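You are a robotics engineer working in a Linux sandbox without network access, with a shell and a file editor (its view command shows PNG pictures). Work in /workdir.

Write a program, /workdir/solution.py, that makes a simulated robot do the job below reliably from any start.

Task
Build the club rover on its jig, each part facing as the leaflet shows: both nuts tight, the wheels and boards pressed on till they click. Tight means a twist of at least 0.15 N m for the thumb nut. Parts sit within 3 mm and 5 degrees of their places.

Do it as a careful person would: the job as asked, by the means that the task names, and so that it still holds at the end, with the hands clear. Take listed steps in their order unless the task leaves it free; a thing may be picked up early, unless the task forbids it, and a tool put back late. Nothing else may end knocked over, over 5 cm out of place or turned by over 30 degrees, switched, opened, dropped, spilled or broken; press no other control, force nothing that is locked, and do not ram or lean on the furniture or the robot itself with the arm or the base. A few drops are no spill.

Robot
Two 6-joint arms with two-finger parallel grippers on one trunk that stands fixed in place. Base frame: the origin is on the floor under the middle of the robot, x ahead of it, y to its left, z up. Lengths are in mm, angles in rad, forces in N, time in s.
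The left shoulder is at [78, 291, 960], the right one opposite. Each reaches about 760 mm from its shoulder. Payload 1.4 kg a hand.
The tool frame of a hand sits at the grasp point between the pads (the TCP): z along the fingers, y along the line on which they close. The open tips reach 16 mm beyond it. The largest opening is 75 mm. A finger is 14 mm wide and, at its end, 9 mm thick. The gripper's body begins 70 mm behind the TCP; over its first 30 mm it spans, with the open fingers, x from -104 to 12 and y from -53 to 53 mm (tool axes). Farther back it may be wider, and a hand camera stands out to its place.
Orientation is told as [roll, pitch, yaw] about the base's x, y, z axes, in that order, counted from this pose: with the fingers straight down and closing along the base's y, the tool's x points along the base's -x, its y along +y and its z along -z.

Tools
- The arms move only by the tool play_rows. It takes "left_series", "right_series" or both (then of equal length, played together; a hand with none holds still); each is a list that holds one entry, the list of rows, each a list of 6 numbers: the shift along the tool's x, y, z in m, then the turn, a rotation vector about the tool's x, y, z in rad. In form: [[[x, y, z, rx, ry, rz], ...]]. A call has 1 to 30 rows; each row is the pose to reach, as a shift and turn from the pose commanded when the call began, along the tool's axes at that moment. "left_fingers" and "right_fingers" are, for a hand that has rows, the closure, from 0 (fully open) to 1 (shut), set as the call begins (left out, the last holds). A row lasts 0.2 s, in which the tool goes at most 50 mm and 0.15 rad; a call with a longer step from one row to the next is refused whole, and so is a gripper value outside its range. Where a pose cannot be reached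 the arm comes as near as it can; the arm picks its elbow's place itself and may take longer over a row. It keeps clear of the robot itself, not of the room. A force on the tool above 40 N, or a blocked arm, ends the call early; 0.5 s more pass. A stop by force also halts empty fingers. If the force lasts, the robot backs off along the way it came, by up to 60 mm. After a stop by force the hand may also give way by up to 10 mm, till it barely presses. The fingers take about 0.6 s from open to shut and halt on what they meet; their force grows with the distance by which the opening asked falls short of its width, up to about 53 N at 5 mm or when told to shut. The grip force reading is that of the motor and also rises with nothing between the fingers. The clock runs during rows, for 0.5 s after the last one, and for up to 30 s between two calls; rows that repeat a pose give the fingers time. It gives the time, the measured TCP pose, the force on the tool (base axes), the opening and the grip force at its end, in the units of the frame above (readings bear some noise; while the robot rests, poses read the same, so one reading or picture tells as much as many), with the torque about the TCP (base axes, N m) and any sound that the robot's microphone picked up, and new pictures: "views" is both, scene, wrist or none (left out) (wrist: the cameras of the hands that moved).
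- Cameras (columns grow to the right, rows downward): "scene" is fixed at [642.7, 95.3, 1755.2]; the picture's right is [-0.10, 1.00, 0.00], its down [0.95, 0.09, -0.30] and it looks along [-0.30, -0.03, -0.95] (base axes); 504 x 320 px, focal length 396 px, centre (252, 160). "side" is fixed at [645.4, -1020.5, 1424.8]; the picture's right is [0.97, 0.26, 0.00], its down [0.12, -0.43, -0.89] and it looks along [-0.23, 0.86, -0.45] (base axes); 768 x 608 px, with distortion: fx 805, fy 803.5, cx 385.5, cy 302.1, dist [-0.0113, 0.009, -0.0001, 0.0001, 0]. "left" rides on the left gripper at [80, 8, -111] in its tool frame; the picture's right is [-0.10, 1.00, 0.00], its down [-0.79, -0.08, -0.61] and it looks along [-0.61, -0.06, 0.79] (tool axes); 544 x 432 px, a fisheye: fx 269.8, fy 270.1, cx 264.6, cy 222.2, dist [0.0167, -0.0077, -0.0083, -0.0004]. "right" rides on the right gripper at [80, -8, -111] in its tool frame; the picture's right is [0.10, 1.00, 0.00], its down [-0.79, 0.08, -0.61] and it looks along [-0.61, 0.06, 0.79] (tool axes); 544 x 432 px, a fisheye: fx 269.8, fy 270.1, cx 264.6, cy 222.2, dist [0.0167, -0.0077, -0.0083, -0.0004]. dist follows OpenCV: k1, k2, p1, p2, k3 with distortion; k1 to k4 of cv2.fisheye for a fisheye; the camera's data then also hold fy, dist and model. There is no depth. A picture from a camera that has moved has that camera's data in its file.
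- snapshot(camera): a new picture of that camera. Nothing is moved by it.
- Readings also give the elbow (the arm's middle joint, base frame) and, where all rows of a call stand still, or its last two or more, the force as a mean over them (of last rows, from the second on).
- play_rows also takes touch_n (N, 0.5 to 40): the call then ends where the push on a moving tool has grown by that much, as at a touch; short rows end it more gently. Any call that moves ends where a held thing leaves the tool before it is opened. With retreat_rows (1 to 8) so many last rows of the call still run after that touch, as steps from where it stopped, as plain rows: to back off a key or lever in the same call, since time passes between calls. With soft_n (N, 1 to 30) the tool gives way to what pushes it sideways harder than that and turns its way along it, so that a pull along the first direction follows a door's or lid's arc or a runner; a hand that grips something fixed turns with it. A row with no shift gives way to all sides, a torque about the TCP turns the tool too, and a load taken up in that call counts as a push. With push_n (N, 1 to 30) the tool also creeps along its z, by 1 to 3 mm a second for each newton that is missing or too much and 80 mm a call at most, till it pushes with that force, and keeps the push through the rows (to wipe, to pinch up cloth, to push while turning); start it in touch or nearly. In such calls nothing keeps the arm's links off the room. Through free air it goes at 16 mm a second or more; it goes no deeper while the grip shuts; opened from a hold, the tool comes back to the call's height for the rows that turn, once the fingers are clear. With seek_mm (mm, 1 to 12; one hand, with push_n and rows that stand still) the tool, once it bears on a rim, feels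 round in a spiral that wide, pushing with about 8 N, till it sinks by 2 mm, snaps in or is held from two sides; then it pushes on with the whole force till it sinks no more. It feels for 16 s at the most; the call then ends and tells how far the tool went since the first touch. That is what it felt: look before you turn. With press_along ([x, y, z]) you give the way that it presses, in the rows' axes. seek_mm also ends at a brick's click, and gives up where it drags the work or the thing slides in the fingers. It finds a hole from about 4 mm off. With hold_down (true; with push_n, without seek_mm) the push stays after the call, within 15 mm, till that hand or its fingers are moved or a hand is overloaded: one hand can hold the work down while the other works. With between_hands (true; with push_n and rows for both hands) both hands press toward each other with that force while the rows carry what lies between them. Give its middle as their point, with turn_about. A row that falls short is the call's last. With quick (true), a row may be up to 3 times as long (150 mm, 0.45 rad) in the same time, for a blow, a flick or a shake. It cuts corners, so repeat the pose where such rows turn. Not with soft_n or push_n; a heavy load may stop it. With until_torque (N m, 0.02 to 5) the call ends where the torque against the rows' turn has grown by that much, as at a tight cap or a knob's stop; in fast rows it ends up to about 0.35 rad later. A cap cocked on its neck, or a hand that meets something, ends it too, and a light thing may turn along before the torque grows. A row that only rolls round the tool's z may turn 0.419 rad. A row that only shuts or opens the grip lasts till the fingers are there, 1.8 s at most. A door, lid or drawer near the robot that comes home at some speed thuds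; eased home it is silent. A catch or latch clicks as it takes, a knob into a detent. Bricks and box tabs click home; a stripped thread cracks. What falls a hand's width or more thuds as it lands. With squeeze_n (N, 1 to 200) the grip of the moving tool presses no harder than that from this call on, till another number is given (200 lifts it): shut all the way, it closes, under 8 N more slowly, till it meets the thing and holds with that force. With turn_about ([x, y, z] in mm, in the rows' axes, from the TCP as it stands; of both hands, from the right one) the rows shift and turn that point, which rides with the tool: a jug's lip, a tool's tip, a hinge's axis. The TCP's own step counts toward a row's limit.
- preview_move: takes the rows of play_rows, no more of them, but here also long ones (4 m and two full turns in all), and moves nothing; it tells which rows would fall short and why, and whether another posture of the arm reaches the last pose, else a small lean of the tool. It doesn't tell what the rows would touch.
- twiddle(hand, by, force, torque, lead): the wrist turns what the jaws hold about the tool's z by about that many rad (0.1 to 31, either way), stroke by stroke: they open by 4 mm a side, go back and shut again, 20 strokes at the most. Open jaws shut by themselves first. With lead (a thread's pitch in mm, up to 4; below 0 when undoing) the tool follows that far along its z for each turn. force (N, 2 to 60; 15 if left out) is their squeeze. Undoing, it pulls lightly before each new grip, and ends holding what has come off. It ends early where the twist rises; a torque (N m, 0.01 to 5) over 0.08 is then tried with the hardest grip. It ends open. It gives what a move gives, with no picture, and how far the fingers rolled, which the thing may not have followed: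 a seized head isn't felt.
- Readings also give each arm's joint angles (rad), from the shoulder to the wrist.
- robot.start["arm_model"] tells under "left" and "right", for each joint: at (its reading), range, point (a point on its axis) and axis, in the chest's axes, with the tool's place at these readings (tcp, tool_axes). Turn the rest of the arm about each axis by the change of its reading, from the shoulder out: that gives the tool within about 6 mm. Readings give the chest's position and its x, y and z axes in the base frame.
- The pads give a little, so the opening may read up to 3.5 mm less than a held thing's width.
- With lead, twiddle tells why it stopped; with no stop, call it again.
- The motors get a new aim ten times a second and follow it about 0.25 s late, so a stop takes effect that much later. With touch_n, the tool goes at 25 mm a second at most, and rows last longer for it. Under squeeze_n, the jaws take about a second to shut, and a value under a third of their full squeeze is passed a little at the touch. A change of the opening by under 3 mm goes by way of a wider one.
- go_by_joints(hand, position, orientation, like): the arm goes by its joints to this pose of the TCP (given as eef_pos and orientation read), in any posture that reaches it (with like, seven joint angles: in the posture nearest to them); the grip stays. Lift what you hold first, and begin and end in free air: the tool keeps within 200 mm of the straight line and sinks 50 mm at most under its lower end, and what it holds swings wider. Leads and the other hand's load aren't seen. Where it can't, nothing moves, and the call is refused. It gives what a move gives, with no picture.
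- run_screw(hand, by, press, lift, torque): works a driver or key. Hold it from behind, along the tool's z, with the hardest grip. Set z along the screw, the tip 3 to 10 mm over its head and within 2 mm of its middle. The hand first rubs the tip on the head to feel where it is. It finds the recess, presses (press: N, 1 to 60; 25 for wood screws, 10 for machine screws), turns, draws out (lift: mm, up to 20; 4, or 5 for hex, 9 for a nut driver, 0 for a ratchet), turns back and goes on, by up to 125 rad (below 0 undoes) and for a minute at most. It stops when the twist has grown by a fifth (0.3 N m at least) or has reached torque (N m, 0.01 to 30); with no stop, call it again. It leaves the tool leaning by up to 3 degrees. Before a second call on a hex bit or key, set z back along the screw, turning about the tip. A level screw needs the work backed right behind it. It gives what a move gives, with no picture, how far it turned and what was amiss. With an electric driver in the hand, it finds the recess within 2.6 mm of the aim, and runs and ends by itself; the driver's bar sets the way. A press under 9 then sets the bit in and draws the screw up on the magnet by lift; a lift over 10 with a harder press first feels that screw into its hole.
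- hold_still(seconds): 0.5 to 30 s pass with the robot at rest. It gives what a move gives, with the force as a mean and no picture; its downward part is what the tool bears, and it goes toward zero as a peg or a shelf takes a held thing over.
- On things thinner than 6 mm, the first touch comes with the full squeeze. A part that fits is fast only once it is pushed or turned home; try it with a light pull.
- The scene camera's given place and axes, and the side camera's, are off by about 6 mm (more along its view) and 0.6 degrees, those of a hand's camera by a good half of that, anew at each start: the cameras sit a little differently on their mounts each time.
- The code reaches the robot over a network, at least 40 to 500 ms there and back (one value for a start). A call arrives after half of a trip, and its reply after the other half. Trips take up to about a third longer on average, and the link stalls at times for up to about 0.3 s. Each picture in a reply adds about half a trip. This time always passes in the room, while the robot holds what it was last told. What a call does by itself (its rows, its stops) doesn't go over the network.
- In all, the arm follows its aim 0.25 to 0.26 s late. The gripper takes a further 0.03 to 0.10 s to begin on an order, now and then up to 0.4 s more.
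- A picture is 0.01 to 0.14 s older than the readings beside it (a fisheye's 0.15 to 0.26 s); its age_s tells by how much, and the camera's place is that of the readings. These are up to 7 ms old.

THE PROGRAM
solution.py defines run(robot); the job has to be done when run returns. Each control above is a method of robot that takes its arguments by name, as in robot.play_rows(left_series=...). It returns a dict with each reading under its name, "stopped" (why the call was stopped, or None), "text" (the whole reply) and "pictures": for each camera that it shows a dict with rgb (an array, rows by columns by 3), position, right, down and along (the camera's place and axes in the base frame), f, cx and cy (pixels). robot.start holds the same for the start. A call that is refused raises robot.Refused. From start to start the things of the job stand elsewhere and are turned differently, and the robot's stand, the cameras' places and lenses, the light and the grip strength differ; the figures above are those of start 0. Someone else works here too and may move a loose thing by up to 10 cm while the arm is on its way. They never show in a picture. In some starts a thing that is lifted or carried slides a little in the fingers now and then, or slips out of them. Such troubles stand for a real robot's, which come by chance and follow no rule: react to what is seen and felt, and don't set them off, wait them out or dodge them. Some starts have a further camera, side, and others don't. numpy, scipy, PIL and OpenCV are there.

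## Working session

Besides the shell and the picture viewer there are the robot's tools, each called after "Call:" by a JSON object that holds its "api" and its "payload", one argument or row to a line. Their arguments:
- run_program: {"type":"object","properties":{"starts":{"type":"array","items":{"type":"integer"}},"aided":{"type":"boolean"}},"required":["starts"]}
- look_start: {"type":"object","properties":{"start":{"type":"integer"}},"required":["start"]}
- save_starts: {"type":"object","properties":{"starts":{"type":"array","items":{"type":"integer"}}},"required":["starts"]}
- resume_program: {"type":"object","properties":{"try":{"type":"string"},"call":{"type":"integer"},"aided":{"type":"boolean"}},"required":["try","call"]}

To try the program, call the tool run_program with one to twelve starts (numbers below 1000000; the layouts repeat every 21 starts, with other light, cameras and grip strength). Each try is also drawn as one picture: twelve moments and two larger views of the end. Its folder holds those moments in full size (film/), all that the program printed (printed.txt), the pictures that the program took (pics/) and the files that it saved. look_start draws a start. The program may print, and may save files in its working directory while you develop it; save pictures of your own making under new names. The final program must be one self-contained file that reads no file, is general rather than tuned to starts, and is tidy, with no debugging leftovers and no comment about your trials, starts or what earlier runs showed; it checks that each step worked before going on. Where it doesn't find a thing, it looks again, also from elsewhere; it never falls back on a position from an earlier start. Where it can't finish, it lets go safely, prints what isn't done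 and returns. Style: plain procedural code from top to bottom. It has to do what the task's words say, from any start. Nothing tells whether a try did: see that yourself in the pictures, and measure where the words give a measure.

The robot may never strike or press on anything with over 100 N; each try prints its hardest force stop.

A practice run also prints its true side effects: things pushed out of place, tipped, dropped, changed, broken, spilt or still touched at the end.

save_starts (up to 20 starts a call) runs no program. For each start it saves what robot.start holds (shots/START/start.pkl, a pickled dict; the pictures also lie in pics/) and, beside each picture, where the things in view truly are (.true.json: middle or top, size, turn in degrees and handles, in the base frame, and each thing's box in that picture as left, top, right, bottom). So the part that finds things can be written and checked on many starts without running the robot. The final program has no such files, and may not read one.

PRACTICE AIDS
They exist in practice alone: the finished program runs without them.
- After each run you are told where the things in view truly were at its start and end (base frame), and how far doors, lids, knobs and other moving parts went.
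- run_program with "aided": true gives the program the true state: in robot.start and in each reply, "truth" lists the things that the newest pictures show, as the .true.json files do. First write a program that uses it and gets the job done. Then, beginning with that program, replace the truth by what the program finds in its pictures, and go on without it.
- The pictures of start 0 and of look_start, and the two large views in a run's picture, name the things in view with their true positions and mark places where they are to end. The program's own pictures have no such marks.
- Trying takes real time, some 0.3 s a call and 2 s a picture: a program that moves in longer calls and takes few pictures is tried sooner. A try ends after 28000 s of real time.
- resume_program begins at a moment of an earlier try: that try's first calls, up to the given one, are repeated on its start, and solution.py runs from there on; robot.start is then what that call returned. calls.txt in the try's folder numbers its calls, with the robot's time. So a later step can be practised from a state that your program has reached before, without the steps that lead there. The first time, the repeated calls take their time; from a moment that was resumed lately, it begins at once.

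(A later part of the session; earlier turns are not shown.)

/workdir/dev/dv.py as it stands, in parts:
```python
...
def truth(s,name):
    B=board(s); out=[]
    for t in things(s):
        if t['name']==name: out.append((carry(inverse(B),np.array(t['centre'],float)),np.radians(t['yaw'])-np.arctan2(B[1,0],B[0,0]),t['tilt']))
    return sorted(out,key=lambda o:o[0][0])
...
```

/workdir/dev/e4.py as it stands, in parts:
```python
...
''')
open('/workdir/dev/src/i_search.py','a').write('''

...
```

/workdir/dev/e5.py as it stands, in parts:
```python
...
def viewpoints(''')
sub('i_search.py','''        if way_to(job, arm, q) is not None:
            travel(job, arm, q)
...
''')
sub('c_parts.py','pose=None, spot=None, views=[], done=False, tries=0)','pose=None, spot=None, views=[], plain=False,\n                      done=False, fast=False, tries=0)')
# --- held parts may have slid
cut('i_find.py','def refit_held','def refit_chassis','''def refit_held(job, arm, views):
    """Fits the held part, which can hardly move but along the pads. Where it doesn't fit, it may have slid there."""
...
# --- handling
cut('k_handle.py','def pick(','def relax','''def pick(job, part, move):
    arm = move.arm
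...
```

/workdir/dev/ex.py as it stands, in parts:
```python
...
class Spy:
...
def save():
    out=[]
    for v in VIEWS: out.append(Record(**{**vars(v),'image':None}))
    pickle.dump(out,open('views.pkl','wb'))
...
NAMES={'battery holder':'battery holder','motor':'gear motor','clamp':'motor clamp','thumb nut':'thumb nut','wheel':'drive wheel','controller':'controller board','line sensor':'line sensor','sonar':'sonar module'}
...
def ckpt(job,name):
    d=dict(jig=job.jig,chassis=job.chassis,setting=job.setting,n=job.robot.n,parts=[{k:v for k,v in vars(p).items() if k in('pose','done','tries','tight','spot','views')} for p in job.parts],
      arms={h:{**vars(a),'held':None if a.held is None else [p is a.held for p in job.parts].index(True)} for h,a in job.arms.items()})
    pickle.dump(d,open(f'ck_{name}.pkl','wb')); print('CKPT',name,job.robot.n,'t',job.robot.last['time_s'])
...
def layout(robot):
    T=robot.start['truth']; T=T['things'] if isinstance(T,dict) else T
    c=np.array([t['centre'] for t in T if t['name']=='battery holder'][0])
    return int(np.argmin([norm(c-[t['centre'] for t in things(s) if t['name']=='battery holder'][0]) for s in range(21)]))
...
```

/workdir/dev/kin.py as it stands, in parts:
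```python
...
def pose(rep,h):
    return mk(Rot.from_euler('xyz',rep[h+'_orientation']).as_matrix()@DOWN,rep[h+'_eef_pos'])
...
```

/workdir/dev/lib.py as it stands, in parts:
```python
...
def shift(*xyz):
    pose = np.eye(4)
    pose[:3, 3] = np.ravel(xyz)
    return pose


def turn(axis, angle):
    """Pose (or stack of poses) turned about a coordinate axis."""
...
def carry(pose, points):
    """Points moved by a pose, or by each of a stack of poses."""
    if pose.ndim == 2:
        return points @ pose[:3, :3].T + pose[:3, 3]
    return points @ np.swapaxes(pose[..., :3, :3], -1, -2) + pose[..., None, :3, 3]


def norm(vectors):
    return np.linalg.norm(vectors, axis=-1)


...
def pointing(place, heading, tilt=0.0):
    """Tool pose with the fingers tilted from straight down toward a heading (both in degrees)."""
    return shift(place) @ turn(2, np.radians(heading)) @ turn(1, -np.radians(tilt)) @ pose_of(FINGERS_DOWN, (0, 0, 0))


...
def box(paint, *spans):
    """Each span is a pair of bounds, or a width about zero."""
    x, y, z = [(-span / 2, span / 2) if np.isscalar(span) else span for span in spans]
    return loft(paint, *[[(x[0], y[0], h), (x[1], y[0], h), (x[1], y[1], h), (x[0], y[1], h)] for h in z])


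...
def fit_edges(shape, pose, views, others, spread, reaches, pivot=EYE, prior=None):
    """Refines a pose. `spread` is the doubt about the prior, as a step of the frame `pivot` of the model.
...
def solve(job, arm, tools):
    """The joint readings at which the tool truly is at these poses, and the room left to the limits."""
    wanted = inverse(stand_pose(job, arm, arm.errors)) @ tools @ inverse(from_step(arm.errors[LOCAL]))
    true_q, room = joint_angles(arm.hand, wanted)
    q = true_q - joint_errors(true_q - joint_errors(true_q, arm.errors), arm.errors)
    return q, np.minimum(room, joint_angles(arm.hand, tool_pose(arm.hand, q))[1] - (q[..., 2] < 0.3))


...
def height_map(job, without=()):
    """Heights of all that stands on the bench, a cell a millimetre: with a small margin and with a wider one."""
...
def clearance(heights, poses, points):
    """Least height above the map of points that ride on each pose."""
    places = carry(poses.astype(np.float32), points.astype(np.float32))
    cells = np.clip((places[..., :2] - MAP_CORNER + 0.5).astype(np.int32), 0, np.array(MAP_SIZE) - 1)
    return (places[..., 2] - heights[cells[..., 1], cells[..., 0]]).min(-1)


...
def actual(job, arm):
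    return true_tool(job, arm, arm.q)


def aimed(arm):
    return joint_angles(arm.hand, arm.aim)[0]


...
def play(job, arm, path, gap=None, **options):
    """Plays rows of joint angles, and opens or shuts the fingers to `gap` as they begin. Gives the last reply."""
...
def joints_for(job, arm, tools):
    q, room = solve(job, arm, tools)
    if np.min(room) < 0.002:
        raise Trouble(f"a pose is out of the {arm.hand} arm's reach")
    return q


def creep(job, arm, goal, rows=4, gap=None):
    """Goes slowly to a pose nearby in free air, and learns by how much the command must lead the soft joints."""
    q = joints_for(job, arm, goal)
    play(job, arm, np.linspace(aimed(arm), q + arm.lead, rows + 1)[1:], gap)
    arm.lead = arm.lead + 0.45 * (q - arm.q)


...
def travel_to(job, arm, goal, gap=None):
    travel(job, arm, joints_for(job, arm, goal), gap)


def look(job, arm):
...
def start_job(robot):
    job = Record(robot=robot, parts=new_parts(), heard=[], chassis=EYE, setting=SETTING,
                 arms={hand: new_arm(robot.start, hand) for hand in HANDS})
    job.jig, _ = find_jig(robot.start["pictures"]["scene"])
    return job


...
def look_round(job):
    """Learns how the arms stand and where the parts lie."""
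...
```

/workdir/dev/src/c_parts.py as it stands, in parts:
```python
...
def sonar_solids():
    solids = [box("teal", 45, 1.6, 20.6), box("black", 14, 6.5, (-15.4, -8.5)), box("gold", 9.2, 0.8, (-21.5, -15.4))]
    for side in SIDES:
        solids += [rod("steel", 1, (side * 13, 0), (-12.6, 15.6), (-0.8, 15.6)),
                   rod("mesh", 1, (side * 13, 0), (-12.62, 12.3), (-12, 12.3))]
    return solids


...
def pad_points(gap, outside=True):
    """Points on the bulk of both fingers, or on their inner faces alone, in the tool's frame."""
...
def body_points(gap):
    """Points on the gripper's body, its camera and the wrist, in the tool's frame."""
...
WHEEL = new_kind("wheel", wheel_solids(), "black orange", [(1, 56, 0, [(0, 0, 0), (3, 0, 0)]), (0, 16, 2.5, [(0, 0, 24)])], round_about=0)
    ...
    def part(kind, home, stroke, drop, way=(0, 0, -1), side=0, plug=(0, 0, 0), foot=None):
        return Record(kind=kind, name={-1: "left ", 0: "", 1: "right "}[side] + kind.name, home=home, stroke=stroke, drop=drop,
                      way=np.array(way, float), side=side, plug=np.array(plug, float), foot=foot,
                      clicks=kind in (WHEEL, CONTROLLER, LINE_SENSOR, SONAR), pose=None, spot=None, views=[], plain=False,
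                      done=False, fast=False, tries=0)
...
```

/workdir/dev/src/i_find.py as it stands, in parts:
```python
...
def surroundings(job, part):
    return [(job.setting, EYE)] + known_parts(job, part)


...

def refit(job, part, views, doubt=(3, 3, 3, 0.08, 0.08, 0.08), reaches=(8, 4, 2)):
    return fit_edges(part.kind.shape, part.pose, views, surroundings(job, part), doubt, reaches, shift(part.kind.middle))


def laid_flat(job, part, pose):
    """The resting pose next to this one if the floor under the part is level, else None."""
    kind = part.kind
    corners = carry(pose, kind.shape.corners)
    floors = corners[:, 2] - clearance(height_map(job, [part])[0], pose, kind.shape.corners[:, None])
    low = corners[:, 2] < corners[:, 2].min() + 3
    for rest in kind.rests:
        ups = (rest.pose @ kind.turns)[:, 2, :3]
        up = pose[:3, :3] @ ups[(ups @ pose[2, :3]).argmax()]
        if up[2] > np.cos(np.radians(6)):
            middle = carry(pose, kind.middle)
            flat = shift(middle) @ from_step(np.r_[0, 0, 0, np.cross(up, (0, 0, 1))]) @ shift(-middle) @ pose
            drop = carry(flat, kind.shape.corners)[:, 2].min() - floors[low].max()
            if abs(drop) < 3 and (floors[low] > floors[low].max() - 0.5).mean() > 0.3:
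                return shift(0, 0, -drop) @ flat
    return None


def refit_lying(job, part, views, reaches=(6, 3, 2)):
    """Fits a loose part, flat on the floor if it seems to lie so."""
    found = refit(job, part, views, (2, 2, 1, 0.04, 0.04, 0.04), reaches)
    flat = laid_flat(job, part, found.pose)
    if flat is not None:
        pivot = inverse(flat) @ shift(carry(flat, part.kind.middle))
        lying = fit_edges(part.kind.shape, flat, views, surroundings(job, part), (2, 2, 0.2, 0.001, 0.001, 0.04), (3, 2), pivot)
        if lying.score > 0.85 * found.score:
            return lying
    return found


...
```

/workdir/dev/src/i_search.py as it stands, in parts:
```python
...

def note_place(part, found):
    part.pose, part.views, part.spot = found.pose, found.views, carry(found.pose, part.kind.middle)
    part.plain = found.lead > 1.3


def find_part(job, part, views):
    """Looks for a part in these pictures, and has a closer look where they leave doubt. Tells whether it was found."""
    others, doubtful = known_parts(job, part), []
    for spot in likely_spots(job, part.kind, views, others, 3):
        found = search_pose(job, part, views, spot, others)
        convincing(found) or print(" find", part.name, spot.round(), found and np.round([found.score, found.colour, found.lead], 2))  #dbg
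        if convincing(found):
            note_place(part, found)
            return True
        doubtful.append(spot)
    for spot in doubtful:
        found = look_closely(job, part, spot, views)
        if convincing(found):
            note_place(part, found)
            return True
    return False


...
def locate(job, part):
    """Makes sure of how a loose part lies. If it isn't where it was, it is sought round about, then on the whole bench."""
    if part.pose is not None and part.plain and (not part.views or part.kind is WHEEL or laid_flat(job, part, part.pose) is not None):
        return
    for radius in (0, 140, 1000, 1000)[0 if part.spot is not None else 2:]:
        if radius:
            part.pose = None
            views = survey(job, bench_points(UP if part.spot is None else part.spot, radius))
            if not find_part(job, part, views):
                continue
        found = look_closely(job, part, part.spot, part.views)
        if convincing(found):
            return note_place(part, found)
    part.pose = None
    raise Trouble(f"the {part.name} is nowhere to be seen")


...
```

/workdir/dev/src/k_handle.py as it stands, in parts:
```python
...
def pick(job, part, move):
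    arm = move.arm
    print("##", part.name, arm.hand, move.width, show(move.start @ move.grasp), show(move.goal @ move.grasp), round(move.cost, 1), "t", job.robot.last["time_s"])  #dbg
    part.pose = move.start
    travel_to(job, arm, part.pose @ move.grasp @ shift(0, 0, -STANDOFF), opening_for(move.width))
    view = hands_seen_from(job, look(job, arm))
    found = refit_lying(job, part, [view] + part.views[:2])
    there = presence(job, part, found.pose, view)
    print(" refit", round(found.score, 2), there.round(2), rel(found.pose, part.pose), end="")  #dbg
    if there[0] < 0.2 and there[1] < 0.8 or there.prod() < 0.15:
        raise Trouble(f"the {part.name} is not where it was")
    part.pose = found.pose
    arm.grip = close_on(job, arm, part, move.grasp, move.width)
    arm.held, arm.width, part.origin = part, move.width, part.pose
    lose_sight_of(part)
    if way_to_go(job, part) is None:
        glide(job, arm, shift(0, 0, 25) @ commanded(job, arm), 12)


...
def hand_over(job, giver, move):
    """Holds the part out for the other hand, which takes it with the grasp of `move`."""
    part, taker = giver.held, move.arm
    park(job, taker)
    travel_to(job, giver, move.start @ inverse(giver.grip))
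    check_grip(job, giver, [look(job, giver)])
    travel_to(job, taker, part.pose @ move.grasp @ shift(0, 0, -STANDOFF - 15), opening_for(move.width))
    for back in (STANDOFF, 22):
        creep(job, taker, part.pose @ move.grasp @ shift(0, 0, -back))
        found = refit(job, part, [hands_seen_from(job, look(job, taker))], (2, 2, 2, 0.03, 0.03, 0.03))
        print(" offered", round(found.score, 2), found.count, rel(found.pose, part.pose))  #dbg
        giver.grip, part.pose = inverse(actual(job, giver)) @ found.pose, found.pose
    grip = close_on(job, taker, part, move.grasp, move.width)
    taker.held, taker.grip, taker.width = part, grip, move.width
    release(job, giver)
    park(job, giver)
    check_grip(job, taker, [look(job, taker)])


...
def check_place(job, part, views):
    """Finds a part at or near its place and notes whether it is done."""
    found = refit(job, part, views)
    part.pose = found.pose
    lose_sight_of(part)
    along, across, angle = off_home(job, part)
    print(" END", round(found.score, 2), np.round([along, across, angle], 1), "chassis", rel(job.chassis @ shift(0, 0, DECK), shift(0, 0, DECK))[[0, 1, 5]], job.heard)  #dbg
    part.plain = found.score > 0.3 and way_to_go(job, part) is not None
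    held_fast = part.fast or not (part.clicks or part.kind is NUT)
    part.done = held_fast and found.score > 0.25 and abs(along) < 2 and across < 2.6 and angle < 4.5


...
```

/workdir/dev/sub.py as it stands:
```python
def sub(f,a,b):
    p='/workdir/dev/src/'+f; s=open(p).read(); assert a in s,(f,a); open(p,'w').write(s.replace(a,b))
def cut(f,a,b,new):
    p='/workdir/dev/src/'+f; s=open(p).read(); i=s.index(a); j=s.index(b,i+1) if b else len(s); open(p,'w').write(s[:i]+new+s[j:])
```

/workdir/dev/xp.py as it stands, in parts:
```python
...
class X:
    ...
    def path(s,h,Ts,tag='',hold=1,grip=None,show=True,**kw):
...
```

View /workdir/v/a.png

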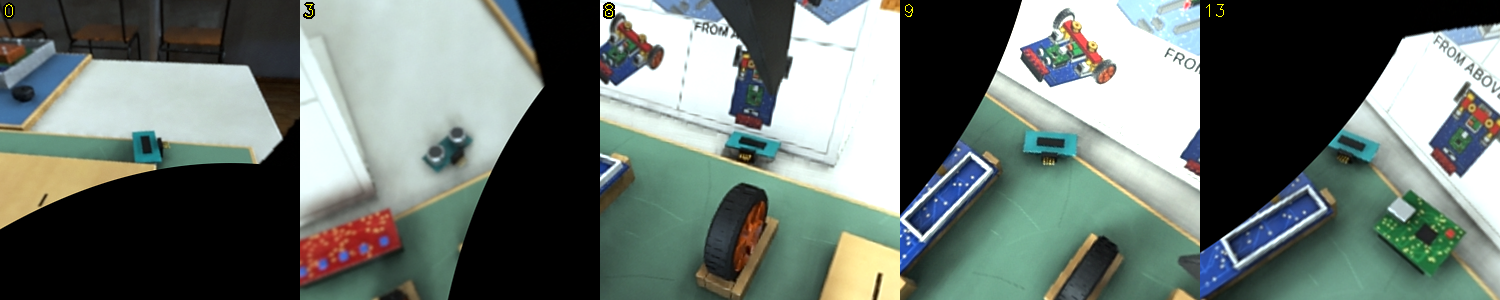

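```bash
cd /workdir/dev; export OMP_NUM_THREADS=1 OPENBLAS_NUM_THREADS=1
cat > e6.py <<'E'
from sub import *
sub('c_parts.py','box("gold", 9.2, 0.8, (-21.5, -15.4))]','box("gold", 9.2, 0.8, (-21.5, -15.4)),\n              box("black", 25, (0.8, 2), 8)]')
cut('i_find.py','def refit(','def laid_flat','''def refit(job, part, pose, views, doubt=(3, 3, 3, 0.08, 0.08, 0.08), reaches=(8, 4, 2)):
    return fit_edges(part.kind.shape, pose, views, surroundings(job, part), doubt, reaches, shift(part.kind.middle))


''')
sub('i_find.py','def refit_lying(job, part, views, reaches=(6, 3, 2)):','def refit_lying(job, part, pose, views, reaches=(6, 3, 2)):')
sub('i_find.py','refit(job, part, views, (2, 2, 1, 0.04','refit(job, part, pose, views, (2, 2, 1, 0.04')
sub('i_find.py','np.cos(np.radians(6))','np.cos(np.radians(9))')
sub('i_find.py','lying.score > 0.85 * found.score','lying.score > 0.88 * found.score')
sub('k_handle.py','refit_lying(job, part, [view]','refit_lying(job, part, part.pose, [view]')
sub('k_handle.py','refit(job, part, [hands_seen','refit(job, part, part.pose, [hands_seen')
sub('k_handle.py','found = refit(job, part, views)','found = refit(job, part, part.pose, views)')
cut('i_search.py','def note_place','def find_part(','''def note_place(job, part, found):
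    part.pose = refit_lying(job, part, found.pose, found.views, (3, 2)).pose
    part.views, part.spot = found.views, carry(part.pose, part.kind.middle)
    part.plain = found.lead > 1.3 and (part.kind is WHEEL or laid_flat(job, part, part.pose) is not None)


''')
s=open('src/i_search.py').read().replace('note_place(part, found)','note_place(job, part, found)'); open('src/i_search.py','w').write(s)
sub('i_search.py',' and part.plain and (not part.views or part.kind is WHEEL or laid_flat(job, part, part.pose) is not None):',' and part.plain:')
E
python3 e6.py; python3 build.py
cd /workdir; cat > solution.py <<'E'
import sys; sys.path.insert(0,'/workdir/dev')
from ex import *
def touch(job):
    arm=job.arms['right']; log=[]; P=np.array([170.,-20,750])
    for p in job.parts:
        if p.pose is not None: print(p.name,p.pose[:3,3].round(),end='; ')
    maps=height_map(job)
    for gap,tilt,roll in ((30,55,0),(30,65,0),(30,80,0),(30,65,30),(30,65,-30),(30,65,60),(0,60,90),(0,75,90),(0,60,-90),(70,60,90),(0,55,125),(0,45,180),(0,60,180)):
        best=None
        for arm in job.arms.values():
          for x in range(-330,331,15):
            for y in range(-130,131,15):
                T=np.array([pointing((x,y,750),h,tilt)@turn(2,np.radians(roll)) for h in range(0,360,15)])
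                T[:,2,3]-=carry(T[0],np.r_[body_points(gap),pad_points(gap)])[:,2].min()-750
                room=solve(job,arm,T)[1]; T=T[room>.15]
                if not len(T): continue
                c=clearance(maps[2],T,np.r_[body_points(gap),pad_points(gap)][np.argsort(carry(T[0],np.r_[body_points(gap),pad_points(gap)])[:,2])[8:]])
                low=carry(T,np.r_[body_points(gap),pad_points(gap)]); low=low[np.arange(len(T)),low[...,2].argmin(1)]
                ok=(abs(low[:,0])<340)&(low[:,1]>-145)&(low[:,1]<125)&(clearance(maps[2],T,body_points(gap))>-.1)
                c=np.where(ok,clearance(np.where(maps[2]>751,maps[2],600),T,np.r_[body_points(gap),pad_points(gap)]),-99)
                if c.max()>(best[0] if best else 5): best=(c.max(),arm,T[c.argmax()])
        if not best: print('no spot',gap,tilt,roll); continue
        _,arm,T=best
        try:
            travel_to(job,arm,shift(0,0,25)@T,gap); look(job,arm); creep(job,arm,shift(0,0,12)@T); creep(job,arm,shift(0,0,8)@T); look(job,arm); o=[]
            for d in range(4,-40,-4):
                play(job,arm,np.linspace(aimed(arm),joints_for(job,arm,shift(0,0,d)@T)+arm.lead,4)[1:]); z=actual(job,arm)[2,3]-T[2,3]; o.append(round(z,1))
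                if z-d>6: break
            v=look(job,arm); A=actual(job,arm); log.append((gap,tilt,roll,A))
            print(arm.hand,gap,tilt,roll,'room',round(best[0]),np.array(o),'seen',round(v.score,2),'model low',(carry(A,body_points(gap))[:,2].min()-750).round(1),(carry(A,pad_points(gap))[:,2].min()-750).round(1),'up',A[2,:3].round(2),'h',(A[2,3]-750).round(1))
            creep(job,arm,shift(0,0,25)@T,5)
        except Trouble as e: print(e)
    pickle.dump(log,open('touch.pkl','wb'))
def run(robot):
    s=layout(robot); job=start_job(Spy(robot))
    try: look_round(job)
    except Trouble as e: print('TROUBLE',e)
    if s==11: return touch(job)
    for p in job.parts:
        try: locate(job,p)
        except Trouble as e: print('TROUBLE',e)
    for p in job.parts:
        print(p.name[:8], None if p.pose is None else round(min(norm(p.spot-x[0]) for x in truth(s,NAMES[p.kind.name])),1),end='; ')
    ckpt(job,'0'); save()
E
```

```text
(no output)
```

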